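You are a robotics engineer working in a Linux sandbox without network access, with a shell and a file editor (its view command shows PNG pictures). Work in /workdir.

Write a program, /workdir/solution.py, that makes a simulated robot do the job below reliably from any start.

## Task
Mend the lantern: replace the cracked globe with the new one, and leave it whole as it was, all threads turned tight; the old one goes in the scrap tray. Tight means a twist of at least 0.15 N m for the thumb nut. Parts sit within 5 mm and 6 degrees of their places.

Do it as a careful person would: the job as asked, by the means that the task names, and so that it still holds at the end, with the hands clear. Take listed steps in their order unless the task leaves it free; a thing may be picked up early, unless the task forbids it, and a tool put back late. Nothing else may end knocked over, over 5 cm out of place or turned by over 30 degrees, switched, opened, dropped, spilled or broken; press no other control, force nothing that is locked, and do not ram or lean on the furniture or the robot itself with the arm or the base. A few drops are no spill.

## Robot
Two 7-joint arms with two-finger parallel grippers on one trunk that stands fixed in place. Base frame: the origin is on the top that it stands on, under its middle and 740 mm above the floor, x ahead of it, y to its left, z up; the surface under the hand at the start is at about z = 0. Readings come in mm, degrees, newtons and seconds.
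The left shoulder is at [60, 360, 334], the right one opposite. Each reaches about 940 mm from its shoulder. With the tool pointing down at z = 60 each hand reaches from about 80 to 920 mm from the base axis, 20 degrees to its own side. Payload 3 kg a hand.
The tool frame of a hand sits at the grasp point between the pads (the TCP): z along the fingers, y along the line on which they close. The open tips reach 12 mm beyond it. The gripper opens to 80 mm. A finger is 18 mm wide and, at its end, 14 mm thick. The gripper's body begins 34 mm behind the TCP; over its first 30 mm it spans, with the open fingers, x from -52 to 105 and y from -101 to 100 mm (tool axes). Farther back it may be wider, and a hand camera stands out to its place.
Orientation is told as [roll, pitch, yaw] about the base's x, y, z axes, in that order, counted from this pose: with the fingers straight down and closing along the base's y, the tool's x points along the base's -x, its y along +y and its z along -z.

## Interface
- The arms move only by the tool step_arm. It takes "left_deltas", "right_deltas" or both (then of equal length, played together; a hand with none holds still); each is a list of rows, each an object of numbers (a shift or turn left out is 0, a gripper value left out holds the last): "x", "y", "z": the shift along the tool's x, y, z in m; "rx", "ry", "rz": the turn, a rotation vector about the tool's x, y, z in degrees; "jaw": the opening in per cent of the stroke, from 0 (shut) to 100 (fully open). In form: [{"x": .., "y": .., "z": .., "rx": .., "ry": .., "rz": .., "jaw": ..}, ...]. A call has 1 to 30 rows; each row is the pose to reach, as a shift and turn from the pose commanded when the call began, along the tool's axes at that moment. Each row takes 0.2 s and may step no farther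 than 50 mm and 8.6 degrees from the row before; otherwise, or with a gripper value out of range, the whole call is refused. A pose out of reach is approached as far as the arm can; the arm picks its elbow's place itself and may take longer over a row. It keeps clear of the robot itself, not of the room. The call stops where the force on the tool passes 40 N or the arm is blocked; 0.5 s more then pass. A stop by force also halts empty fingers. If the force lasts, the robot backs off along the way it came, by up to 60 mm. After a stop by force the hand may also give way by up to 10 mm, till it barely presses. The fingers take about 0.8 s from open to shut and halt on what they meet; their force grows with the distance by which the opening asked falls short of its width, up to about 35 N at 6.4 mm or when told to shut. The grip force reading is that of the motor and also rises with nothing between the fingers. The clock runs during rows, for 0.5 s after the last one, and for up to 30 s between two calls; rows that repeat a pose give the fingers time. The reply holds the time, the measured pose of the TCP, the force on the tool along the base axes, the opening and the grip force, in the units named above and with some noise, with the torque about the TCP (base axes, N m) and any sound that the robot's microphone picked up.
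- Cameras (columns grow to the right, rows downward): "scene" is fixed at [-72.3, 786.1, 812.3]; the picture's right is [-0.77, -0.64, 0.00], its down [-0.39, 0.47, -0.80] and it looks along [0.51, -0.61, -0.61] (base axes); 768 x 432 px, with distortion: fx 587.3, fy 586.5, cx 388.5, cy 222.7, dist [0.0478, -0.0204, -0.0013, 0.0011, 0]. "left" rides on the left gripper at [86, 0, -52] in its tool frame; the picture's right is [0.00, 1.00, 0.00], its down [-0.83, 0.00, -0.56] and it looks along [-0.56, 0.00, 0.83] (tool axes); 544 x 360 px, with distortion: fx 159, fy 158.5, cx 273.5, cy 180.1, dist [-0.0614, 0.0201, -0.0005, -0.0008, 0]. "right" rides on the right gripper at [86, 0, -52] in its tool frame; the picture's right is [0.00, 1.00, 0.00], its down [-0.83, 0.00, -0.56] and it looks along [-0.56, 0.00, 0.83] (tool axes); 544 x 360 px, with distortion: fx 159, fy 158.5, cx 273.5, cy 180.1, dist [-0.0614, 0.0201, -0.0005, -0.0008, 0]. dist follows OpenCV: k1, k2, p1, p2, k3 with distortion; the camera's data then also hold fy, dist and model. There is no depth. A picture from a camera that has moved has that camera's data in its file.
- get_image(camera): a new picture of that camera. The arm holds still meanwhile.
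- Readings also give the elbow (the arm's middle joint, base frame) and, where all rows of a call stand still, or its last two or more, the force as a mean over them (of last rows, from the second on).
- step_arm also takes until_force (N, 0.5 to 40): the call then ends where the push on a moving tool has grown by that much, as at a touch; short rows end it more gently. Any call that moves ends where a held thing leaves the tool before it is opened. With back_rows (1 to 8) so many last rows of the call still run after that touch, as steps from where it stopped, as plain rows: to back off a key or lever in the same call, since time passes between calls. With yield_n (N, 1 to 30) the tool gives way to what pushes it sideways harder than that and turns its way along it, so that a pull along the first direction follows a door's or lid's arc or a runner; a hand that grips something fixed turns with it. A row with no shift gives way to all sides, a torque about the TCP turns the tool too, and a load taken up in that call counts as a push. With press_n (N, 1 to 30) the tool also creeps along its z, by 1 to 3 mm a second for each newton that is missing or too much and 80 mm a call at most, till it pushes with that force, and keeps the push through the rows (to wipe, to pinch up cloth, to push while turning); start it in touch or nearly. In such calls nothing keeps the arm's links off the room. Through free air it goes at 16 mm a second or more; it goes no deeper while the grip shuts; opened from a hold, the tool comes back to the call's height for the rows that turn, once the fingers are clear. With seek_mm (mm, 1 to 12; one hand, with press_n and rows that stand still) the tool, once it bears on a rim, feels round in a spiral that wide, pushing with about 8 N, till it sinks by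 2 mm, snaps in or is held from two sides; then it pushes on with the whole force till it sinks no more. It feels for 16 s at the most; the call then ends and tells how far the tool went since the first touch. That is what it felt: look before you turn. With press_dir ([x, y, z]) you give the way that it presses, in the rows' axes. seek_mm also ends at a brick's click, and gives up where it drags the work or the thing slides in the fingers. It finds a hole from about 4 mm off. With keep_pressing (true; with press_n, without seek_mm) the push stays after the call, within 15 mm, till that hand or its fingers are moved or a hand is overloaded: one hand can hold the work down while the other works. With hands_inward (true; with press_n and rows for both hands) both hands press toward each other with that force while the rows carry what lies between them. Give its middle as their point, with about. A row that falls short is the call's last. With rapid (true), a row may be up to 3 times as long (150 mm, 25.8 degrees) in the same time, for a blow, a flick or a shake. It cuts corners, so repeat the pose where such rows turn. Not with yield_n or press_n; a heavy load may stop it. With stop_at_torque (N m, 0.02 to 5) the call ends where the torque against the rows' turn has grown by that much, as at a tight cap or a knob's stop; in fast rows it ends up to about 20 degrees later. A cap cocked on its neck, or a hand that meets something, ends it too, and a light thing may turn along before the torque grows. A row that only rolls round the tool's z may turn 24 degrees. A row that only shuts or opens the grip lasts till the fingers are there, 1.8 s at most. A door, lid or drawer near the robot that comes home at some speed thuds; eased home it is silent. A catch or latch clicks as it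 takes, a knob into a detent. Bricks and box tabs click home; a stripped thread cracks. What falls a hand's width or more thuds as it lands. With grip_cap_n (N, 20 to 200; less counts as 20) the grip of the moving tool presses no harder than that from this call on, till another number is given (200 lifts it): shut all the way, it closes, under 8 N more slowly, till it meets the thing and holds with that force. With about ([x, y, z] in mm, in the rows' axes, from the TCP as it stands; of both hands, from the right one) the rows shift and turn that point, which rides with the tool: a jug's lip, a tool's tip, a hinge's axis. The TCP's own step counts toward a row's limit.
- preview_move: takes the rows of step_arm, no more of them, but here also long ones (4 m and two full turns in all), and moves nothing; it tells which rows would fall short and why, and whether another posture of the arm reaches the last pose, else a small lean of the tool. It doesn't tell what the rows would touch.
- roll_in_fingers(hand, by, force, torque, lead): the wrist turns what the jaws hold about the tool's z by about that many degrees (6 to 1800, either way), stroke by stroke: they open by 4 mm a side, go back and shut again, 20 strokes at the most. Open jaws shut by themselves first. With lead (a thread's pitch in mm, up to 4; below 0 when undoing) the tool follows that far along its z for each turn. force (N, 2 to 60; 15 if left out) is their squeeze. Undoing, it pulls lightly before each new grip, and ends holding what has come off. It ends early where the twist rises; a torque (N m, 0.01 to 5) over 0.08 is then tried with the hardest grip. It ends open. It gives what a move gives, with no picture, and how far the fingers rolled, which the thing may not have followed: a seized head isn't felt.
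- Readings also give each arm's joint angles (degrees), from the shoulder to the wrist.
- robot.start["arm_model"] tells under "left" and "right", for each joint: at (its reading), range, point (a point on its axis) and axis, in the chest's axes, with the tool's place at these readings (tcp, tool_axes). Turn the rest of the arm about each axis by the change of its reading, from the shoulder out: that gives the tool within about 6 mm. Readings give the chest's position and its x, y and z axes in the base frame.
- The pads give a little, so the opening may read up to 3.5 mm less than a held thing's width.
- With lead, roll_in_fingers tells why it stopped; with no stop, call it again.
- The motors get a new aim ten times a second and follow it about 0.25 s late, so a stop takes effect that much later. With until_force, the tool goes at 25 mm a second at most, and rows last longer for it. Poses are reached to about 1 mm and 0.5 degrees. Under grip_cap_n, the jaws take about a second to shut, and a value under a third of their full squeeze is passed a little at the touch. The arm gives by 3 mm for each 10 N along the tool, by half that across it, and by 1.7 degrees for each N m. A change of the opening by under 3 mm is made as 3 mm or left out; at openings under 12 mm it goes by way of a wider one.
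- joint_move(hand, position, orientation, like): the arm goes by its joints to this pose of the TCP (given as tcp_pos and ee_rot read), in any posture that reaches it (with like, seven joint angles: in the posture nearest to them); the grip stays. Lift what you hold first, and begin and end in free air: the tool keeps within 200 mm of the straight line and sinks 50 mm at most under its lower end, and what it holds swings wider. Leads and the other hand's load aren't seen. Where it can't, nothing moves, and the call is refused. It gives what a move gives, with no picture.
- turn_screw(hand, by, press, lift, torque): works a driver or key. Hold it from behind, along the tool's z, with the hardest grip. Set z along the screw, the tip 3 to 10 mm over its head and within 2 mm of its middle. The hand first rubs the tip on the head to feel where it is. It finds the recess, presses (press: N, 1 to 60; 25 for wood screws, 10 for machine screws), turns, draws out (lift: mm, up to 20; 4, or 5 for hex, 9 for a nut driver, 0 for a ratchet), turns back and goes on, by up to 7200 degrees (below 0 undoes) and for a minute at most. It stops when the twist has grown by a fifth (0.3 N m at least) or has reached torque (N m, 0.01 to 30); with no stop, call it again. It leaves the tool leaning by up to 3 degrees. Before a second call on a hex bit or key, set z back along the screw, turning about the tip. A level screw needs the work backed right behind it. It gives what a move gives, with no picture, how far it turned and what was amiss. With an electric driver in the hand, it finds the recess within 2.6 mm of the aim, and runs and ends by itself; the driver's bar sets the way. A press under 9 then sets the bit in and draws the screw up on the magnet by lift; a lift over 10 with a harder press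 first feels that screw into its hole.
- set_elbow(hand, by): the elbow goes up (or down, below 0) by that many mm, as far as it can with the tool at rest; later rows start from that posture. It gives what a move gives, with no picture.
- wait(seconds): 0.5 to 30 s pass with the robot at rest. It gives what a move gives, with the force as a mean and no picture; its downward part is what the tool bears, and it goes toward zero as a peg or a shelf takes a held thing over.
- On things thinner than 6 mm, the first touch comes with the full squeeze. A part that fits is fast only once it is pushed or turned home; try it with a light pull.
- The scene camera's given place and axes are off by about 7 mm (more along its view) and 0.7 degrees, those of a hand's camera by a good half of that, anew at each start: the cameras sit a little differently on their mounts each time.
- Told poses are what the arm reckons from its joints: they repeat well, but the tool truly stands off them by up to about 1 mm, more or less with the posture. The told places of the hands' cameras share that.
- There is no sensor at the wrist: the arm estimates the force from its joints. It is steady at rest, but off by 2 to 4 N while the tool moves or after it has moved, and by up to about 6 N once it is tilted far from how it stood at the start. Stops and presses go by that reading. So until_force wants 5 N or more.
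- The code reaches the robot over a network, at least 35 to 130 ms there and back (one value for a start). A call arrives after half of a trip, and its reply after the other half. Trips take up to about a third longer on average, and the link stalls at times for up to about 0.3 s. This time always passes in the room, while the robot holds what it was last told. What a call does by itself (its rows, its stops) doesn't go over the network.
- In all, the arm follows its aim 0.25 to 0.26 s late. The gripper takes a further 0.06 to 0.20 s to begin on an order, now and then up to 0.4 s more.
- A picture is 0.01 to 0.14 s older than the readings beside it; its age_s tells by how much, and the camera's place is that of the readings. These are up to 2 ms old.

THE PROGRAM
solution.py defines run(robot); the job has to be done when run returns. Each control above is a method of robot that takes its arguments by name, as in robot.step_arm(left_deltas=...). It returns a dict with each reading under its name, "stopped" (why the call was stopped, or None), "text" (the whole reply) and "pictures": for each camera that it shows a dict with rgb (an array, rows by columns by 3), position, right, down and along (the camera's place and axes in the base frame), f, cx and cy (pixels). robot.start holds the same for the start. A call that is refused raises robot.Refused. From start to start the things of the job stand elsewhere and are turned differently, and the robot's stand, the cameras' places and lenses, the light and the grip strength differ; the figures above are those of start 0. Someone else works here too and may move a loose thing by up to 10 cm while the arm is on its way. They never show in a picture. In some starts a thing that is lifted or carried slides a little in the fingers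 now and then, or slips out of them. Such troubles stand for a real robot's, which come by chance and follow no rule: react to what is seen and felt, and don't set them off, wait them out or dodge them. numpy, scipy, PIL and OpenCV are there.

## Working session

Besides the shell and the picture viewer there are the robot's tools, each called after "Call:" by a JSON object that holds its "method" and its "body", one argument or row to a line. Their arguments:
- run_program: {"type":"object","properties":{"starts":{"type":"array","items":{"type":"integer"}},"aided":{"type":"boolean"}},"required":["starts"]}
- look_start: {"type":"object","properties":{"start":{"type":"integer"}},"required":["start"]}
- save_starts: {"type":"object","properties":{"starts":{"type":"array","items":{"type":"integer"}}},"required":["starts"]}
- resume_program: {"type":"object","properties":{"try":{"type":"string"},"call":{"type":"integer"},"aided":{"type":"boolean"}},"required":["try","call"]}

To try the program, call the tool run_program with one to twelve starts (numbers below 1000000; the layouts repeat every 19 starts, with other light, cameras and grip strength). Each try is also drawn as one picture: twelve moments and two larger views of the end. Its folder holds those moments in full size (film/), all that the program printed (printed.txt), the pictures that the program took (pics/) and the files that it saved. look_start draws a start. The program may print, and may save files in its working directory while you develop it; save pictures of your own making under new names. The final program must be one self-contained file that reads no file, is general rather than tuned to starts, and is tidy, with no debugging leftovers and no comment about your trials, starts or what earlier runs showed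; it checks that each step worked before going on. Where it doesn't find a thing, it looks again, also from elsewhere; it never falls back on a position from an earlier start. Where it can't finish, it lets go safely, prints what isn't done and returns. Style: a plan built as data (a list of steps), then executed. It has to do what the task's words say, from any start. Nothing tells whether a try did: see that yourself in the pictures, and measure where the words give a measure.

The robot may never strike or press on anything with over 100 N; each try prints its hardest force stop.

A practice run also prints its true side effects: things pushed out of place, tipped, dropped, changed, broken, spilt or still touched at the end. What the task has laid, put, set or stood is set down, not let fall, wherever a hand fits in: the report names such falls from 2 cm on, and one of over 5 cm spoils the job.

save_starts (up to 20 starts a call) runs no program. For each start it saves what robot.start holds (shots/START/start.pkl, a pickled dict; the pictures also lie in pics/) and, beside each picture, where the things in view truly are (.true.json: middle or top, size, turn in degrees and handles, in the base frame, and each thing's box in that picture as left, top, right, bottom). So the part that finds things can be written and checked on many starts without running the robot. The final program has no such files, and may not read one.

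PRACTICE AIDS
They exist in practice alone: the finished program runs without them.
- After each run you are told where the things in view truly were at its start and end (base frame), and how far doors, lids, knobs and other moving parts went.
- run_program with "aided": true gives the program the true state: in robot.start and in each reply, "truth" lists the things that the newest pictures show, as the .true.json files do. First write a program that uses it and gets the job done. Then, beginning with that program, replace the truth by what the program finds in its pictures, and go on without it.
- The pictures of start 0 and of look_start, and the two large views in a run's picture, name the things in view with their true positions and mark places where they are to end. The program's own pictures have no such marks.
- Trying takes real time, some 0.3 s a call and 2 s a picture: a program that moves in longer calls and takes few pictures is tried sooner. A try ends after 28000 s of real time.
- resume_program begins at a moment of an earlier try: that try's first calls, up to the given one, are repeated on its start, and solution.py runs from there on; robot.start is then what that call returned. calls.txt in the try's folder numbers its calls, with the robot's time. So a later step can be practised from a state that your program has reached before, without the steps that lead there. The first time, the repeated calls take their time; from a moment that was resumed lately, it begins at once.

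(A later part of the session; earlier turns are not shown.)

```bash
cd /workdir; cat src/a_head* src/b_arm* src/c_parts*
```

```text
"""Mend the lantern: take it apart, scrap the cracked globe, fit the new one, build it up again.

The right arm does the work and finds everything with its own camera. Lengths are in mm, angles in
degrees, places in the base frame. A hand pose is [x, y, z, azimuth, tilt]: the camera's side of the
hand faces the azimuth, and the fingers lean that way from straight down by the tilt.
"""
from contextlib import suppress
from dataclasses import dataclass, replace
from functools import cached_property, partial
from itertools import cycle, product

import cv2
import numpy as np
from scipy import ndimage
from scipy.spatial.transform import Rotation

UP = np.array([0.0, 0.0, 1.0])
FINGERS_DOWN = np.diag([-1.0, 1.0, -1.0])


class Trouble(Exception):
    """A step did not work out."""


class Slipped(Trouble):
    """The part is no longer in the fingers."""


# ---------------------------------------------------------------- poses and the arm's model

def wrap(angle):
    return (angle + 180.0) % 360.0 - 180.0


def unit(v):
    return v / np.maximum(np.linalg.norm(v, axis=-1, keepdims=True), 1e-9)


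def grid(*spans):
    return np.stack(np.meshgrid(*spans, indexing="ij"), -1).astype(float)


def heading(angle):
    return np.array([np.cos(np.radians(angle)), np.sin(np.radians(angle)), 0.0])


def bearing(v):
    return float(np.degrees(np.arctan2(v[1], v[0])))


def apart(a, b):
    """Distance as seen from above."""
    return np.hypot(a[..., 0] - b[..., 0], a[..., 1] - b[..., 1])


def tool_axes(azimuth, tilt):
    """The tool's axes as columns, for one hand pose or an array of them."""
    a, t = np.broadcast_arrays(np.radians(azimuth), np.radians(tilt))
    x = np.stack([np.cos(t) * np.cos(a), np.cos(t) * np.sin(a), np.sin(t)], -1)
    z = np.stack([np.sin(t) * np.cos(a), np.sin(t) * np.sin(a), -np.cos(t)], -1)
    return np.stack([x, np.cross(z, x), z], -1)


def make_pose(point, azimuth, tilt):
    shape = np.broadcast_shapes(np.shape(point)[:-1], np.shape(azimuth), np.shape(tilt))
    pose = np.empty(shape + (5,))
    pose[..., :3], pose[..., 3], pose[..., 4] = point, azimuth, tilt
    return pose


def drawn_back(pose, by):
    """The pose moved backward along the fingers."""
    return make_pose(pose[..., :3] - by * tool_axes(pose[..., 3], pose[..., 4])[..., 2], pose[..., 3], pose[..., 4])


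def at_height(pose, z):
    pose = np.array(pose, float)
    pose[..., 2] = z
    return pose


def raised(pose, by):
    return at_height(pose, pose[..., 2] + by)


class Chain:
    """Kinematics of one arm, for many postures at once."""

    # Spheres round the hand and wrist, in the tool frame: x, y, z, radius.
    HAND = np.array([[0, y, -64, 33] for y in (-72, -36, 0, 36, 72)]
                    + [[-34, 0, -50, 20], [90, 0, -64, 24], [55, 0, -85, 18],
                       [0, 0, -115, 48], [0, -55, -125, 36], [0, 0, -165, 50], [0, 0, -210, 54]], float)

    def __init__(self, start, hand):
        model = start["arm_model"][hand]
        chest, origin = np.array(start["chest axes"], float).T, np.array(start["chest position"], float)
        self.at, self.range = np.array(model["at"], float), np.array(model["range"], float)
        self.points = np.array(model["point"]) @ chest.T + origin
        self.axes = unit(np.array(model["axis"]) @ chest.T)
        self.tcp = chest @ model["tcp"] + origin
        self.tool = Rotation.from_matrix(chest @ np.array(model["tool_axes"]).T).as_matrix()
        self.shoulder = self.points[0]
        self.cross = np.cross(np.eye(3), self.axes[:, None])

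    def forward(self, q):
        """TCP, tool axes, joint points and joint axes for postures q (n by 7)."""
        angle = np.radians(q - self.at)[..., None, None]
        turns = np.eye(3) + np.sin(angle) * self.cross + (1 - np.cos(angle)) * (self.cross @ self.cross)
        rot, shift = np.eye(3)[None], np.zeros((len(q), 3))
        points, axes = np.empty((2, len(q), 7, 3))
        for j in range(7):
            points[:, j], axes[:, j] = rot @ self.points[j] + shift, rot @ self.axes[j]
            rot = rot @ turns[:, j]
            shift = points[:, j] - rot @ self.points[j]
        return rot @ self.tcp + shift, rot @ self.tool, points, axes

    def reach(self, q, poses, rounds):
        """Postures for the poses by least joint motion, as the arm finds them, and the miss in mm."""
        goal = tool_axes(poses[..., 3], poses[..., 4])
        for _ in range(rounds):
            tcp, tool, points, axes = self.forward(q)
            turn = Rotation.from_matrix(goal @ tool.transpose(0, 2, 1)).as_rotvec()
            error = np.concatenate([(poses[..., :3] - tcp) / 1000, turn], 1)
            jac = np.concatenate([np.cross(axes, tcp[:, None] - points) / 1000, axes], 2)
            step = jac @ np.linalg.solve(jac.transpose(0, 2, 1) @ jac + 1e-5 * np.eye(6), error[..., None])
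            step = np.degrees(step[..., 0])
            q = q + step * np.minimum(1, 20 / np.abs(step).max(1).clip(1e-9))[:, None]
            q = q.clip(self.range[:, 0], self.range[:, 1])
        return q, 1000 * np.linalg.norm(error * [1, 1, 1, 0.2, 0.2, 0.2], axis=1)

    def postures(self, poses):
        """Elbow-up postures for each pose: (index of the pose, joint angles)."""
        seeds = np.array([[-swing * 0.7, 30, swing, 110, wrist, 70, roll] for swing in (-45, 0, 45)
                          for wrist, roll in ((0, -90), (0, 30), (70, 30), (-70, -30))], float)
        index = np.repeat(np.arange(len(poses)), len(seeds))
        q = np.tile(seeds, (len(poses), 1))
        away = poses[index, :2] - self.shoulder[:2]
        q[:, 0] += np.degrees(np.arctan2(away[:, 1], away[:, 0])) * self.axes[0, 2]
        q, miss = self.reach(q, poses[index], 22)
        good = (miss < 0.5) & (self.margin(q) > 8) & (np.abs(q[:, 2]) < 85)
        index, q = index[good], q[good]
        _, first = np.unique(np.column_stack([index, np.round(q[:, [2, 4, 6]] / 30)]), axis=0, return_index=True)
        return index[first], q[first]

    def margin(self, q):
        return np.minimum(q - self.range[:, 0], self.range[:, 1] - q).min(-1)

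    def margin_ahead(self, q, new):
        """Degrees left to the limits that the joints move toward between two postures."""
        left = np.where(new > q, self.range[:, 1] - new, new - self.range[:, 0])
        return np.where(np.abs(new - q) > 0.3, left, 90).min(-1)

    def spheres(self, q, opening):
        """Centres and radii of spheres that cover the hand and, the last nine, the forearm."""
        tcp, tool, points, axes = self.forward(q)
        fingers = [[0, side * (opening / 2 + out), z, radius] for side in (-1, 1)
                   for out, z, radius in ((7, 3, 9), (16, -18, 12))]
        hand = np.vstack([self.HAND, fingers])
        wrist, along, pin = points[:, 4], axes[:, 4], axes[:, 5]
        arm = [(wrist - 25 * pin, 56), (wrist + 25 * pin, 56), (wrist + 75 * pin, 56),
               (wrist - 90 * along + 85 * pin, 42), (wrist - 170 * along + 55 * pin, 48),
               (wrist - 240 * along, 62), (wrist - 320 * along, 64),
               (points[:, 3] + 55 * axes[:, 3], 64), (points[:, 3] - 55 * axes[:, 3], 64)]
        centres = tcp[:, None] + hand[:, :3] @ tool.transpose(0, 2, 1)
        return (np.concatenate([centres, np.stack([c for c, _ in arm], 1)], 1),
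                np.concatenate([hand[:, 3], [r for _, r in arm]]))


class Arm:
    """Moves one arm and keeps its latest readings."""

    def __init__(self, robot, hand):
        self.robot, self.hand, self.reply = robot, hand, robot.start
        self.chain = Chain(robot.start, hand)

    def read(self, name):
        return np.array(self.reply[f"{self.hand}_{name}"], float)

    @property
    def joints(self):
        return self.read("joint angles")

    @property
    def width(self):
        return float(self.read("gripper_width"))

    @property
    def tcp(self):
        return self.read("tcp_pos")

    @property
    def axes(self):
        return Rotation.from_euler("xyz", self.read("ee_rot"), degrees=True).as_matrix() @ FINGERS_DOWN

    @property
    def pose(self):
        axes = self.axes
        facing = np.cross(UP, axes[:, 1])
        return make_pose(self.tcp, bearing(facing), np.degrees(np.arctan2(axes[:, 2] @ unit(facing), -axes[2, 2])))

    def call(self, name, **arguments):
        try:
            self.reply = getattr(self.robot, name)(**arguments)
        except self.robot.Refused as refusal:
            raise Trouble(f"{name} was refused: {refusal}") from refusal
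        if "left the tool" in (self.reply["stopped"] or ""):
            raise Slipped("it slipped out of the fingers")
        return self.reply["stopped"]

    def rows(self, rows, **options):
        return self.call("step_arm", **{f"{self.hand}_deltas": rows}, **options)

    def try_move(self, *poses, step=30.0, opening=None, **options):
        """Go straight from pose to pose, at most `step` a row. Returns why it stopped, or None.

        The turn to the first pose takes the shorter way round; later ones are taken as written.
        """
        way = np.array(poses, float)
        last = self.pose
        last[3] = way[0, 3] - wrap(way[0, 3] - last[3])
        path = []
        for k, pose in enumerate(way):
            span = pose - last
            if k < len(way) - 1 and np.abs(span).max() < 1.5:
                continue
            count = int(np.ceil(max(np.linalg.norm(span[:3]) / step, np.linalg.norm(span[3:]) / 7.0, 1)))
            path += [last + span * n / count for n in range(1, count + 1)]
            last = pose
        while path:
            tcp, axes, rows, first = self.tcp, self.axes, [], path[0]
            while path and len(rows) < 30 and np.abs(path[0] - first)[3:].sum() < 160:
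                pose = path.pop(0)
                turn = Rotation.from_matrix(axes.T @ tool_axes(*pose[3:])).as_rotvec(degrees=True)
                values = [*(axes.T @ (pose[:3] - tcp) / 1000), *turn]
                rows.append(dict(zip(("x", "y", "z", "rx", "ry", "rz"), map(float, values))))
                if opening is not None:
                    rows[-1]["jaw"] = opening / 0.8
            stopped = self.rows(rows, **options)
            if stopped:
                return stopped
            if np.linalg.norm(self.tcp - pose[:3]) > 5 or np.abs(wrap(self.pose - pose)[3:]).max() > 3:
                return "it fell short"
        return None

    def move(self, *poses, **options):
        stopped = self.try_move(*poses, **options)
        if stopped:
            raise Trouble(f"the {self.hand} arm did not get there: {stopped}")

    def settle(self, pose, within=0.3):
        """Correct the pose until it is met closely."""
        for _ in range(4):
            turn = Rotation.from_matrix(self.axes.T @ tool_axes(*pose[3:])).magnitude()
            if np.linalg.norm(self.tcp - pose[:3]) < within and np.degrees(turn) < within:
                break
            self.move(pose)

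    def jaws(self, opening):
        self.rows([{"jaw": opening / 0.8}])

    def swing_to(self, q):
        """Go by the joints to this posture."""
        tcp, tool, _, _ = self.chain.forward(q[None])
        angles = Rotation.from_matrix(tool[0] @ FINGERS_DOWN).as_euler("xyz", degrees=True)
        stopped = self.call("joint_move", hand=self.hand, position=tcp[0].tolist(),
                            orientation=angles.tolist(), like=q.tolist())
        if stopped:
            raise Trouble(f"the {self.hand} arm did not get there: {stopped}")


# ---------------------------------------------------------------- the lantern's parts

ROD_TOP = 258.5
NUT_HOME = 248.2   # height of the nut's foot when it is screwed down
TRAY_FLOOR = 4.0
LEANING_ON_THE_ROD = 50   # the nut rests at this angle on the cap when it has toppled off the rod's tip
ON_ITS_SIDE = 30.0   # a part that would be set down with more lean than this is laid on its side
SIDE_TILT = 65.0   # the rod would meet the palm of a hand that took the guard or a globe from above


@dataclass(frozen=True)
class Shape:
    """A round body. Circles: (radius, height) of its edges. Solids: (low, high, their radii, bore)."""
    circles: tuple
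    solids: tuple = ()

    @property
    def radius(self):
        return max(radius for radius, _ in self.circles)

    @property
    def height(self):
        return max(height for _, height in self.circles)

    def with_on_top(self, other, seat):
        return Shape(self.circles + tuple((radius, height + seat) for radius, height in other.circles),
                     self.solids + tuple((low + seat, high + seat, *rest) for low, high, *rest in other.solids))


@dataclass(frozen=True, eq=False)
class Part:
    name: str
    shape: Shape
    colour: str
    patch: tuple            # radius and height of a ring on it that has this colour
    seat: float             # height of its foot where it is put on the lantern
    tip: float              # the fingertips reach down to this height over its foot
    width: float            # opening of the fingers on it
    opening: float          # opening to come and go with
    tilt: float = 0.0
    short: float = 3.0      # a leaning hand stays up to this far short of its axis
    foot_tip: float = 0.0   # the fingertips reach up to this height when they come from its foot
    slack: float = 12.0     # it is home when it bears within this height over its seat
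    period: float = 0.0     # it goes back turned as it was, give or take this angle (0: any turn will do)
    leans: tuple = (0, 90)  # it can rest with its axis at these angles to the vertical
    two_way: bool = False   # both ends are alike
    plain: tuple = ()       # circles on its top that show no edge, where its underside would
    outline: tuple = ()     # circles that span its silhouette, if its colour sets that off well


BASE = Shape(((41.3, 117), (26, 122.5), (63.5, 48.5), (63.5, 0)),
             ((0, 48.5, 63.5, 63.5, 0), (48.5, 80, 63.5, 40, 0), (112, 117, 41.3, 41.3, 0)))
GLASS = Shape(((29.2, 82), (29.2, 48), (29.2, 34), (29.2, 0)))

NUT = Part("thumb nut",
           Shape(((3, 14), (11.5, 14), (12.5, 5), (7, 0), (3, 0)), ((5, 13.5, 12.5, 12.5, 0), (0, 5, 7, 7, 0))),
           "brass", patch=(7.5, 9.5), seat=254.3, tip=2.5, width=23.7, opening=46,
           foot_tip=12.3, slack=2.1, leans=(0, 90, 180), plain=((6.5, 14), (7.3, 14), (8, 14)),
           outline=((11.5, 14), (12.5, 13), (12.5, 5), (7, 0)))
CAP = Part("vent cap", Shape(((3.5, 16), (23, 17), (23, 0), (3.5, 1)), ((0, 17, 23, 23, 5),)),
           "grey", patch=(14, 8.5), seat=231.5, tip=2.5, width=44.6, opening=70,
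           foot_tip=14.5, period=360, two_way=True)
SHADE = Part("lantern shade",
             Shape(((54, 2.2), (10.8, 24), (3.5, 23)), ((0, 12, 54, 11, 5), (12, 24, 10.8, 10.8, 5))),
             "green", patch=(38, 6), seat=208, tip=13.5, width=21.2, opening=48, period=360, leans=(0,))
GUARD = Part("globe guard",
             Shape(((21, 97.5), (36.4, 86.5), (36.5, 3), (32.5, 3)),
                   ((84, 97.5, 24, 24, 21), (82, 86.5, 36.4, 36.4, 21))),
             "grey", patch=(22.5, 93), seat=118, tip=87.8, width=47.5, opening=80, tilt=SIDE_TILT,
             foot_tip=16, period=90, leans=(0, 90, 138, 180))
NEW_GLOBE = Part("new globe", GLASS, "grey", patch=(29, 41), seat=118, tip=60, width=57, opening=80,
                 tilt=SIDE_TILT, short=0, foot_tip=22, slack=2.1, two_way=True)
OLD_GLOBE = replace(NEW_GLOBE, name="cracked globe")


@dataclass(frozen=True)
class Lie:
    """How a round thing lies: the middle of its foot, and the direction from foot to top."""
    foot: np.ndarray
    axis: np.ndarray

    @property
    def lean(self):
        return float(np.degrees(np.arccos(np.clip(self.axis[2], -1, 1))))

    @property
    def on_side(self):
        return bool(abs(self.axis[2]) < 0.98)

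    def at(self, height):
        return self.foot + height * self.axis

    def ring(self, radius, height, count=24):
        first = unit(np.cross(self.axis, np.eye(3)[np.abs(self.axis).argmin()]))
        angle = np.linspace(0, 2 * np.pi, count, endpoint=False)[:, None]
        return self.at(height) + radius * (np.cos(angle) * first + np.sin(angle) * np.cross(self.axis, first))

    def lowest(self, shape):
        slope = np.hypot(*self.axis[:2])
        return min(self.at(height)[2] - radius * slope for radius, height in shape.circles + ((0, 0),))


def standing(foot):
    return Lie(np.array(foot, float), UP)


def resting(part, spot, axis):
    """The part on the surface at `spot`, with its coloured ring over that spot."""
    lie = Lie(spot - part.patch[1] * axis, axis)
    return Lie(lie.foot + UP * (spot[2] - lie.lowest(part.shape)), axis)


def tip_depth(tilt):
    """How far the fingertips' lowest edge lies under the TCP."""
    return 12 * abs(np.cos(np.radians(tilt))) + 9 * abs(np.sin(np.radians(tilt)))


def tip_lead(tilt):
    """How far that edge lies ahead of the TCP."""
    return 12 * abs(np.sin(np.radians(tilt))) - 9 * abs(np.cos(np.radians(tilt)))


def body_depth(tilt):
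    """How far the rest of the hand reaches under the TCP."""
    return (Chain.HAND[:, 3] - Chain.HAND[:, :3] @ tool_axes(0, tilt)[2]).max()


@dataclass(frozen=True)
class Hold:
    """A part in the fingers: its foot and axis in the tool frame."""
    part: Part
    foot: np.ndarray
    axis: np.ndarray

    @classmethod
    def of(cls, part, lie, tcp, axes):
        return cls(part, (lie.foot - tcp) @ axes, lie.axis @ axes)

    @classmethod
    def planned(cls, part, lie, azimuth, tilt, short):
        """The hold of a hand that takes the part across its round side, at the end that faces the hand."""
        axes = tool_axes(azimuth, tilt)
        level = cls.of(part, lie, lie.foot, axes).level
        along = part.tip + tip_depth(level) if abs(level) < 100 else part.foot_tip - tip_depth(level)
        short = max(short, min(tip_lead(level), part.short))
        tcp = lie.at(along) + short * np.sign(round(level)) * np.cross(axes[:, 1], lie.axis)
        tcp[2] = max(tcp[2], lie.lowest(part.shape) + max(tip_depth(tilt), body_depth(tilt)) + 1.5)
        return cls.of(part, lie, tcp, axes)

    @property
    def level(self):
        """The hand's tilt at which the part is upright."""
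        return float(np.degrees(np.arctan2(self.axis[0], -self.axis[2])))

    def lie(self, tcp, axes):
        return Lie(tcp + axes @ self.foot, axes @ self.axis)

    def pose(self, foot, azimuth, tilt):
        return make_pose(foot - tool_axes(azimuth, tilt) @ self.foot, azimuth, tilt)

    @cached_property
    def landing(self):
        """How the part is set down: upright, or else on its side, as nearly as the hand's bulk allows.

        Gives the degrees that it falls short by, the hand's tilt and the height of the part's foot.
        """
        options = []
        for tilt in np.arange(-50, 80) + self.level % 1:
            lie = self.lie(np.zeros(3), tool_axes(0, tilt))
            height = -lie.lowest(self.part.shape)
            if height > body_depth(tilt) + 1:
                options.append((min(lie.lean, ON_ITS_SIDE + abs(lie.lean - 90)), tilt, height + lie.foot[2]))
        return min(options)

    @property
    def lands_upright(self):
        return self.landing[0] < ON_ITS_SIDE

    def down_on(self, spot, azimuth):
        """The hand's pose that stands the part on the spot, or lays it down with its coloured ring over it."""
        _, tilt, height = self.landing
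        ring = self.part.patch[1] * tool_axes(azimuth, tilt) @ self.axis * [1, 1, 0]
        return self.pose(spot + UP * height - (0 if self.lands_upright else ring), azimuth, tilt)
```

```bash
cd /workdir; cat src/e_view.py src/f_world.py
```

```text
# ---------------------------------------------------------------- pictures

HAND_ROW = 296   # from this row on, a picture shows the gripper's body


def ramp(values, zero, one):
    return ((values - zero) / (one - zero)).clip(0, 1)


@dataclass
class Camera:
    mount: np.ndarray         # shift and turn from its told place to its true one
    wood: np.ndarray = None   # the hue of the table top as this camera sees it


class View:
    """A picture of the hand's camera, with its edges and colours."""

    def __init__(self, picture, arm, camera):
        self.picture, self.camera = picture, camera
        self.position = np.array(picture["position"], float)
        self.axes = np.column_stack([picture[name] for name in ("right", "down", "along")])
        self.open = np.ones(picture["rgb"].shape[:2], np.float32)
        self.hide_hand(arm)
        rgb = cv2.GaussianBlur(picture["rgb"].astype(np.float32), (0, 0), 0.7)
        hue = np.log(rgb[..., :2] + 4) - np.log(rgb[..., 1:] + 4)
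        if camera.wood is None:
            table = grid(range(150, 600, 10), range(-400, 100, 10), [0]).reshape(-1, 3)
            camera.wood = np.median(self.sample(hue, self.project(table)), 0)
        red, yellow = np.moveaxis(hue - camera.wood, -1, 0)
        glare = ramp(rgb[..., 1], 200, 220) * ramp(rgb[..., 1] - rgb[..., 2], 45, 75)
        brass = ramp(yellow - 0.7 * red.clip(0), 0.12, 0.35) * ramp(red, -0.45, -0.3)
        self.colours = {"wood": ramp(np.abs(red), 0.13, 0.09) * ramp(yellow, -0.15, -0.10) * ramp(yellow, 0.3, 0.2),
                        "green": ramp(red, -0.4, -0.55),
                        "red": ramp(red, 0.25, 0.45),
                        "brass": np.maximum(brass, glare),
                        "grey": ramp(red + yellow, -0.08, -0.3) * ramp(red, -0.55, -0.4) * ramp(red, 0.25, 0.1)}
        grain = unit(np.exp([camera.wood.sum(), camera.wood[1], 0]).astype(np.float32))
        plain = rgb - 0.6 * (rgb @ grain)[..., None] * grain
        self.slopes = [cv2.Sobel(plain, cv2.CV_32F, *order) / 8 for order in ((1, 0), (0, 1))]

    def hide(self, points):
        corners = cv2.convexHull(self.project(points).clip(-500, 1000).astype(np.int32))
        cv2.fillConvexPoly(self.open, corners, 0)

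    def hide_hand(self, arm):
        def box(*spans):
            return arm.tcp + grid(*spans).reshape(-1, 3) @ arm.axes.T

        for side in (-1, 1):
            inner = arm.width / 2
            tip = box((-11, 11), side * np.array([inner - 1, inner + 16]), (-10, 13))
            self.hide(tip)
            self.hide(np.vstack([box((-11, 11), side * np.array([inner + 1, inner + 17]), (-8, 8)),
                                 box((-12, 14), side * np.array([inner + 4, inner + 42]), (-36, -30))]))
        self.open[HAND_ROW:] = 0

    def project(self, points, shift=0.0):
        """Column and row of points; far off the picture for those behind the camera."""
        mount = self.camera.mount + shift
        ray = (points - self.position) @ self.axes - mount[..., :3]
        ray = ray - np.cross(np.radians(mount[..., 3:]), ray)
        x, y = np.moveaxis((ray[..., :2] / ray[..., 2:].clip(1e-3)).clip(-3, 3), -1, 0)
        picture = self.picture
        k1, k2, p1, p2, k3 = picture["dist"]
        r2 = x * x + y * y
        gain = 1 + r2 * (k1 + r2 * (k2 + r2 * k3))
        column = picture["cx"] + picture["f"] * (x * gain + 2 * p1 * x * y + p2 * (r2 + 2 * x * x))
        row = picture["cy"] + picture["fy"] * (y * gain + 2 * p2 * x * y + p1 * (r2 + 2 * y * y))
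        return np.where(ray[..., 2:] > 1, np.stack([column, row], -1), -1000)

    @staticmethod
    def sample(image, pixels):
        flat = pixels.reshape(-1, 2).astype(np.float32)
        block = np.pad(flat, ((0, 1024 - len(flat) % 1024), (0, 0))).reshape(-1, 1024, 2)
        values = cv2.remap(image, block, None, cv2.INTER_LINEAR).reshape(-1, *image.shape[2:])
        return values[:len(flat)].reshape(pixels.shape[:-1] + image.shape[2:])

    def shows(self, colour, points):
        """How much each point has this colour, and how far it is in sight."""
        pixels = self.project(points)
        return self.sample(self.colours[colour], pixels), self.sample(self.open, pixels)

    def hide_part(self, shape, lie):
        self.hide(np.vstack([lie.ring(radius + 2, height) for radius, height in shape.circles]))

    def edge(self, pixels, normals):
        """How much more the colour changes along the normals than across them."""
        gx, gy = (self.sample(slope, pixels) for slope in self.slopes)
        nx, ny = normals[..., :1], normals[..., 1:]
        return (np.linalg.norm(gx * nx + gy * ny, axis=-1) - np.linalg.norm(gy * nx - gx * ny, axis=-1)).clip(0)

    def contrast(self, colour, bodies):
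        """How much more of the colour lies just inside than outside the outlines of bodies (n by points by 3).

        Gives that for each side of each outline, and how far the side is in sight.
        """
        pixels, ways = self.project(bodies), np.array([heading(angle)[:2] for angle in range(0, 360, 15)])
        outermost = np.take_along_axis(pixels, (pixels @ ways.T).argmax(1)[..., None], 1)
        offsets = np.arange(-2.5, 3)
        across = outermost[:, :, None] + offsets[:, None] * ways[:, None]
        return self.sample(self.colours[colour], across) @ -np.sign(offsets) / 3, self.sample(self.open, across).min(-1)


class Match:
    """Lays the circles of a round shape onto the edges in some views.

    A try is 11 numbers: a shift of the foot along `basis`, a turn about the first two directions
    of the basis, and a change of the camera's mount.
    """

    def __init__(self, views, shape, lie, basis=None):
        self.views, self.lie = views, lie
        self.basis = np.eye(3) if basis is None else basis
        points = np.vstack([lie.ring(radius, height, int(np.clip(2 * radius, 16, 60))) - lie.foot
                            for radius, height in shape.circles])
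        tangents = unit(np.cross(lie.axis, points))
        shown = [~self.covered(shape, points, view) for view in views]
        self.outlines = [np.stack([points[keep], points[keep] + tangents[keep] / 10]) for keep in shown]

    def covered(self, shape, points, view):
        """Which points the shape itself hides from the camera."""
        toward = unit(view.position - self.lie.foot - points)
        rise = toward @ self.lie.axis + 1e-9
        hidden = np.zeros(len(points), bool)
        for low, high, low_radius, high_radius, bore in shape.solids:
            crossings = (np.linspace(low + 0.3, high - 0.3, 8) - (points @ self.lie.axis)[:, None]) / rise[:, None]
            way = np.hstack([crossings, np.tile(np.geomspace(2, 80, 10), (len(points), 1))]).clip(0)
            ray = points[:, None] + way[..., None] * toward[:, None]
            height = ray @ self.lie.axis
            radius = np.linalg.norm(ray - height[..., None] * self.lie.axis, axis=-1)
            wall = np.interp(height, [low, high], [low_radius, high_radius]) - 0.1
            hidden |= ((height > low + 0.1) & (height < high - 0.1) & (radius < wall) & (radius > bore + 0.1)).any(1)
        return hidden

    def placed(self, tries):
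        turns = Rotation.from_rotvec(tries[:, 3:5] @ self.basis[:2], degrees=True).as_matrix()
        return self.lie.foot + tries[:, :3] @ self.basis, turns

    def trace(self, tries):
        """For each view: the view, pixels and normals of the outline (tries by points by 2)."""
        feet, turns = self.placed(tries)
        for view, outline in zip(self.views, self.outlines):
            points = feet[:, None] + outline[:, None] @ turns.transpose(0, 2, 1)
            pixels, ahead = view.project(points, tries[:, None, 5:])
            yield view, pixels, unit(ahead - pixels)[..., ::-1] * [1, -1]

    def scores(self, tries):
        """The share of the outline in sight that lies on an edge."""
        total, count = 0.0, 15.0
        for view, pixels, normals in self.trace(tries):
            seen, edge = view.sample(view.open, pixels), view.edge(pixels, normals)
            total, count = total + (seen * edge / (edge + 2.5)).sum(1), count + seen.sum(1)
        return total / count

    def scan(self, *spans):
        """The best try of a grid over the first numbers, and its score."""
        tries = np.pad(grid(*spans).reshape(-1, len(spans)), ((0, 0), (0, 11 - len(spans))))
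        scores = self.scores(tries)
        return tries[scores.argmax()], scores.max()

    def refine(self, first, spread, reaches=(2.5, 2, 1.5, 1.5)):
        """Draw the outline to the nearest edges; `spread` tells how far each number may stray."""
        spread = np.pad(np.array(spread, float), (0, 11 - len(spread)))
        now = first
        for reach in reaches:
            offsets = np.arange(-reach, reach + 0.1, 0.25)
            slopes, misses, weights = [], [], []
            for view, pixels, normals in self.trace(now + np.vstack([np.zeros(11), np.eye(11) / 100])):
                normal = normals[0]
                across = pixels[0, :, None] + offsets[:, None] * normal[:, None]
                edge = view.edge(across, normal[:, None]) * view.sample(view.open, across)
                best = (edge * np.exp(-0.25 * (offsets / reach) ** 2)).argmax(1)
                peak = edge.max(1) * (np.abs(offsets[best]) < reach - 0.1)
                slopes.append(100 * ((pixels[1:] - pixels[0]) * normal).sum(-1).T * spread)
                misses.append(offsets[best])
                weights.append(peak / (peak + 4) * view.sample(view.open, pixels[0]))
            slope, miss, weight = map(np.concatenate, (slopes, misses, weights))
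            strayed, step = (now - first) / spread.clip(1e-9), np.zeros(11)
            for scale in (2.0, 1.0, 0.6, 0.4):
                trust = weight / (1 + ((miss - slope @ step) / scale) ** 2) ** 2
                step = np.linalg.solve(slope.T * trust @ slope + np.eye(11), slope.T * trust @ miss - strayed)
            now = now + step * spread
        return now

    def result(self, best):
        """The lie of a try, and its score."""
        feet, turns = self.placed(best[None])
        return Lie(feet[0], turns[0] @ self.lie.axis), float(self.scores(best[None])[0])


# ---------------------------------------------------------------- what stands where

CELL = 5.0
CELLS = grid(np.arange(-100, 900, CELL), np.arange(-700, 700, CELL), [0])[:, :, 0]
FIXED_HEIGHT = 270.0   # whatever stands at or beyond the table's edges is taken to be this high
SURE = 0.3             # the score from which a match counts
BEYOND_DOUBT = 0.42    # the score that ends a search
# Upright cylinders that belong to the robot: x, y, radius, top. The first is the working arm's own base.
OWN_POSTS = [(60, -360, 90, 420), (0, 0, 50, 130), (60, 0, 30, 125), (-25, 0, 30, 300), (-65, 0, 30, 500),
             (-110, 0, 35, 900), (60, 360, 95, 140), (60, 360, 70, 720), (10, 305, 50, 390), (110, 415, 50, 390)]


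def votes(views, colour, height, blur):
    """How much most views show this colour at that height over each cell; NaN where none sees it."""
    shares = []
    for view in views:
        share, seen = view.shows(colour, CELLS + UP * height)
        share, seen = (ndimage.gaussian_filter(image, blur / CELL) for image in (share * seen, seen))
        shares.append(np.where(seen > 0.6, share / seen.clip(0.1), np.nan))
    shares = np.sort(shares, 0)
    return np.take_along_axis(shares, ((np.isfinite(shares).sum(0) - 1) // 3).clip(0)[None], 0)[0]


def peaks(scores, count, spacing, least):
    scores, found = np.nan_to_num(scores), []
    while len(found) < count and scores.max() > least:
        found.append(CELLS[np.unravel_index(scores.argmax(), scores.shape)].copy())
        scores = np.where(apart(CELLS, found[-1]) < spacing, least, scores)
    return found


def span(reach, step):
    return step * np.arange(-round(reach / step), round(reach / step) + 1)


def upright_basis(axis):
    across = unit(np.cross(UP, axis + [1e-6, 0, 0]))
    return np.array([UP, across, np.cross(UP, across)])


def any_axes(leans, part):
    """The directions of the part's axis at these angles to the vertical."""
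    yaws = np.arange(0, 180 if part.two_way else 360, 7.5 if part.tilt else 15)
    return [-tool_axes(yaw + 180, lean)[:, 2] for lean in leans for yaw in (yaws if lean % 180 else [0])]


def on_lantern(foot):
    return foot[2] > 110


def colour_share(views, part, lie):
    ring = lie.ring(*part.patch)
    share, seen = np.stack([view.shows(part.colour, ring) for view in views], 1)
    if part == OLD_GLOBE:   # soot hides the far side of its pale band, and from straight above all of it
        seen *= [((ring - ring.mean(0)) * (view.position - ring)).sum(1) > 0 for view in views]
        return ((share * seen).sum() + 0.4) / (seen.sum() + 1)
    return (share * seen).sum() / (seen.sum() + 1)


def likeness(views, part, lie, edge_score):
    """The score of the edges, lessened for edges on a plain face and where the part's colour is not there."""
    if part.plain:
        edge_score -= Match(views, Shape(part.plain, part.shape.solids), lie).scores(np.zeros((1, 11)))[0] / 2
    return edge_score * (0.4 + 0.6 * ramp(colour_share(views, part, lie), 0.03, 0.3))


def outline_scores(views, part, lie, shifts):
    """How well the part's silhouette fits the views, for each shift of its lie."""
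    bodies = np.vstack([lie.ring(*circle) for circle in part.outline]) + shifts[:, None]
    contrast, seen = np.concatenate([view.contrast(part.colour, bodies) for view in views], -1)
    return (contrast * seen).sum(1) / (seen.sum(1) + 2)


def fit_outline(views, part, lie):
    """The lie of a part on its side at which its silhouette fits best, and a score on the scale of `likeness`."""
    for reach, step, swings in ((24, 3, [0]), (3, 1, [0, -6, 6]), (1, 0.5, [0, -3, 3])):
        shifts, found = grid(span(reach, step), span(reach, step), [0]).reshape(-1, 3), []
        for swing in swings:
            axis = turned(lie.axis, swing)
            swung = Lie(lie.at(part.patch[1]) - part.patch[1] * axis, axis)
            scores = outline_scores(views, part, swung, shifts) - abs(swing) / 400
            found.append((Lie(swung.foot + shifts[scores.argmax()], axis), scores.max()))
        lie, score = best_of(found)
    return lie, 0.8 * score - 0.1


def best_of(found):
    return max(found, key=lambda item: item[1], default=(None, 0.0))


def tray_outline(margin):
    """Points round the tray's rim, in its own axes."""
    half = np.array([75.0, 60.0, 0.0]) + [margin, margin, 0]
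    corners = half * [[1, 1, 0], [-1, 1, 0], [-1, -1, 0], [1, -1, 0], [1, 1, 0]]
    return np.vstack([np.linspace(a, b, 9, endpoint=False) for a, b in zip(corners, corners[1:])])


def turned(points, yaw):
    return points @ Rotation.from_euler("z", yaw, degrees=True).as_matrix().T


class World:
    """What is known of the table and the things on it."""

    def __init__(self):
        self.lantern = self.tray = self.tray_yaw = self.free = self.wall = None
        self.stack = {OLD_GLOBE: OLD_GLOBE.seat, GUARD: GUARD.seat, SHADE: SHADE.seat, CAP: CAP.seat, NUT: NUT_HOME}
        self.loose = {}                 # part: how it lies on the table
        self.lost = {NEW_GLOBE: None}   # part: where it was last
        self.avoided = []               # spots where something was in the way
        self.background = []            # views of the table before anything was put on it

    def lie(self, part):
        return standing(self.lantern + UP * self.stack[part]) if part in self.stack else self.loose[part]

    def drop(self, part):
        """Forget where a part is."""
        for record in (self.stack, self.loose, self.lost):
            record.pop(part, None)

    def lose(self, part, last):
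        self.drop(part)
        self.lost[part] = last

    def place(self, part, lie):
        self.drop(part)
        if on_lantern(lie.foot) and not lie.on_side and apart(lie.foot, self.lantern) < 5:
            self.stack[part] = lie.foot[2]
        else:
            self.loose[part] = lie

    def in_tray(self, point):
        return bool((np.abs(turned(point - self.tray, -self.tray_yaw)[:2]) < [70, 55]).all())

    def tray_halves(self):
        return [self.tray + way * 20 * heading(self.tray_yaw) for way in (-1, 1)]

    def surface(self, point):
        """Where a loose part rests at this place: on the cap, in the tray or on the table."""
        if CAP in self.stack and apart(point, self.lantern) < CAP.shape.radius + 10:
            return np.append(point[:2], NUT_HOME)
        return np.append(point[:2], TRAY_FLOOR * self.in_tray(point))

    def lantern_shape(self, without=None):
        shape = BASE
        for part, seat in self.stack.items():
            if part != without:
                shape = shape.with_on_top(part.shape, seat)
        return shape

    def posts(self, without=None):
        """Upright cylinders that cover the things on the table: x, y, radius, top, bottom."""
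        body = [(64, 55, 0), (52, 75, 0), (40, 85, 0), (42, 125, 95), (12, 185, 0), (4, ROD_TOP, 0)]
        body += [(part.shape.radius, seat + part.shape.height, seat)
                 for part, seat in self.stack.items() if part != without]
        posts = [(*self.lantern[:2], *size) for size in body]
        posts += [(x, y, 4, 30, 0) for x, y, _ in self.tray + turned(tray_outline(-2), self.tray_yaw)]
        posts += [(x, y, 30, 30, 0) for x, y, _ in self.avoided]
        for part, lie in self.loose.items():
            if part != without:
                radius, height = part.shape.radius, part.shape.height
                top = max(lie.foot[2], lie.at(height)[2]) + radius * np.hypot(*lie.axis[:2])
                posts += [(*lie.at(share * height)[:2], radius, top, 0) for share in (0.2, 0.8)]
        return posts

    def neighbour(self, part):
        """The loose part that stands most in the way to this one, if any does."""
        gaps = {other: apart(lie.foot, self.lie(part).foot) - other.shape.radius - other.shape.height / 2
                for other, lie in self.loose.items() if other != part and not self.in_tray(lie.foot)}
        return min((other for other in gaps if gaps[other] < 110), key=gaps.get, default=None)

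    @staticmethod
    def cell(points):
        index = ((points[..., :2] - CELLS[0, 0, :2]) / CELL).round().astype(int).clip(0, np.array(CELLS.shape[:2]) - 1)
        return index[..., 0], index[..., 1]

    def room_at(self, points):
        """Distance from the table's edges and from what is fixed on it."""
        return self.free[self.cell(points)]

    # Finding things in pictures.

    def map_table(self, views):
        """The table is what can be reached from the lantern without crossing anything large and grey."""
        blocked = (np.nan_to_num(votes(views, "grey", 40, 10), nan=1) > 0.25) & (apart(CELLS, self.lantern) > 85)
        patches, _ = ndimage.label(blocked)
        blocked &= np.bincount(patches.ravel())[patches] * CELL ** 2 > 130 ** 2
        for post in np.array(OWN_POSTS):
            blocked |= apart(CELLS, post) < post[2]
        regions, _ = ndimage.label(ndimage.binary_opening(~blocked, np.ones((9, 9))))
        table = regions == regions[self.cell(self.lantern)]
        self.free = CELL * ndimage.distance_transform_edt(np.pad(table, 1))[1:-1, 1:-1]
        self.wall = CELLS[self.free > 100, 0].max() + 100

    def match_lantern(self, views, near, reach, step):
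        """The lantern's foot and the score. The fine fit leaves out the guard, which has play on its seat."""
        match = Match(views, self.lantern_shape(), standing(near))
        first, _ = match.scan(span(reach, step), span(reach, step))
        best = match.refine(first, [step, step])
        firm = Match(views, self.lantern_shape(without=GUARD), standing(near))
        return firm.result(firm.refine(best, [1.5, 1.5]))[0].foot, match.result(best)[1]

    def note_lantern(self, foot, score):
        """Take a new sighting; the better it agrees with those before, the more it is averaged with them."""
        if score < SURE:
            raise Trouble("the lantern is not in sight")
        known = foot if self.lantern is None else self.lantern
        self.lantern = known + np.interp(apart(foot, known), [1, 3], [0.4, 1]) * (foot - known)

    def find_lantern(self, views):
        found = [self.match_lantern(views, spot, 36, 3) for spot in peaks(votes(views, "green", 40, 20), 3, 70, 0.2)]
        self.note_lantern(*best_of(found))

    def follow_lantern(self, views):
        self.note_lantern(*self.match_lantern(views, self.lantern, 6, 1.5))

    def find_tray(self, views):
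        """The tray is where its rim has red on the inside only."""
        outlines = np.stack([tray_outline(-6), tray_outline(6)]) + UP * 30

        def best(centres, yaw):
            points = centres[:, None, None] + turned(outlines, yaw)
            red, seen = np.stack([view.shows("red", points) for view in views], 1)
            scores = ((red[:, :, 0] - red[:, :, 1]) * seen.min(2)).sum((0, 2)) / (seen.min(2).sum((0, 2)) + 10)
            return scores.max(), tuple(centres[scores.argmax()]), yaw

        offsets = grid(span(48, 4), span(48, 4), [0]).reshape(-1, 3)
        spots = peaks(votes(views, "red", 20, 40), 1, 1, 0.1)
        found = [best(spot + offsets, yaw) for spot in spots for yaw in range(0, 180, 6)]
        score, centre, yaw = max(found, default=(0, None, None))
        if score < SURE:
            raise Trouble("the scrap tray is not in sight")
        self.tray, self.tray_yaw = np.array(centre), yaw

    def likely_spots(self, views, part):
        """Places on the table that have the part's colour and belong to nothing else."""
        height, blur = min(part.shape.height / 2, part.patch[1]), part.shape.radius / 1.3
        scores = votes(views, part.colour, height, blur)
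        if self.background:
            scores -= ndimage.maximum_filter(np.nan_to_num(votes(self.background, part.colour, height, blur)), 7)
        scores[(self.free < part.shape.radius / 2) | (apart(CELLS, self.lantern) < 60 + part.shape.radius / 2)] = 0
        if part.colour == "grey":   # as are other parts, and whatever lies beyond the table
            scores *= 0.1 + 0.9 * ramp(self.free, 20, 80)
            for other, lie in self.loose.items():
                scores[apart(CELLS, lie.at(other.shape.height / 2)) < other.shape.radius + 10] = 0
        if self.lost[part] is not None:
            scores /= 1 + apart(CELLS, self.lost[part]) / 300
        return peaks(scores, 5, 1.3 * part.shape.radius + 10, 0.02)

    def doubtful(self, views, part, lie):
        """Whether a large part would share its place with another, or the word in the tray passes for its band."""
        middle = lie.at(part.shape.height / 2)
        if part.shape is GLASS and lie.on_side and self.in_tray(middle) and colour_share(views, part, lie) < 0.8:
            return True
        return any(apart(middle, where.at(other.shape.height / 2)) < 0.7 * (part.shape.radius + other.shape.radius)
                   for other, where in self.loose.items() if part.tilt and other != part)

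    def match_lie(self, views, part, near, axes):
        """The best way for the part to rest on the table about `near`, and its score."""
        rough, found, shifts = [], [], span(max(24, part.shape.radius - 14), 2)
        for axis in axes:
            lie = resting(part, self.surface(near), axis)
            if part.outline and lie.on_side:
                found.append(fit_outline(views, part, lie))
            else:
                match = Match(views, part.shape, lie, upright_basis(axis))
                rough.append((match, *match.scan([0], shifts, shifts)))
        for match, first, _ in sorted(rough, key=lambda item: -item[2])[:5]:
            lie, score = match.result(match.refine(first, [0.2, 3, 3, 5 * match.lie.on_side], (3.5, 2.5, 2, 1.5)))
            if part.outline:
                score *= 0.5 + 0.5 * ramp(outline_scores(views, part, lie, np.zeros((1, 3)))[0], 0.35, 0.6)
            found.append((lie, likeness(views, part, lie, score) / (1 + self.doubtful(views, part, lie))))
        return best_of(found)

    def match_any_lie(self, views, part, near):
        """The same for a part that may lie any way. One on its side is tried again from each of its ends."""
        leans = part.leans + (LEANING_ON_THE_ROD,) * bool(on_lantern(self.surface(near)))
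        found = [self.match_lie(views, part, near, any_axes(leans, part))]
        lie = found[0][0]
        if lie.on_side and not part.outline:
            found += [self.match_lie(views, part, lie.at(height), [lie.axis * [way, way, 1]])
                      for height, way in ((0, -1), (part.shape.height, 1))]
        return max(found, key=lambda item: item[1] + colour_share(views, part, item[0]) / 2)

    def match_on_rod(self, views, part, expected):
        """The height at which the part best fits onto the rod, and the score."""
        found = []
        for height in np.arange(NUT_HOME if part == NUT else part.seat, part.seat + 6.5, 2):
            match = Match(views, part.shape, standing(self.lantern + UP * height), upright_basis(UP))
            lie, score = match.result(match.refine(np.zeros(11), [0.7, 0.7, 0.7]))
            found.append((float(lie.foot[2]), likeness(views, part, lie, score)))
        return max(found, key=lambda item: item[1] - abs(item[0] - expected) / 150)

    def note_missing(self, view):
        """Names the things at whose places the view shows the bare table, and forgets where such parts are."""
        def bare(colour, points):
            (own, seen), (wood, _) = view.shows(colour, points), view.shows("wood", points)
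            return (wood * seen * ramp(own, 0.25, 0.05)).mean()

        probes = [("lantern", "green", standing(self.lantern).ring(55, 40)),
                  ("scrap tray", "red", self.tray + turned(tray_outline(-10), self.tray_yaw) + UP * 20)]
        gone = [name for name, colour, points in probes if bare(colour, points) > 0.25]
        for part, lie in list(self.loose.items()):
            if lie.lean < 10 and bare(part.colour, lie.ring(*part.patch)) > 0.65:
                self.lose(part, lie.foot)
                gone.append(part.name)
        return gone
```

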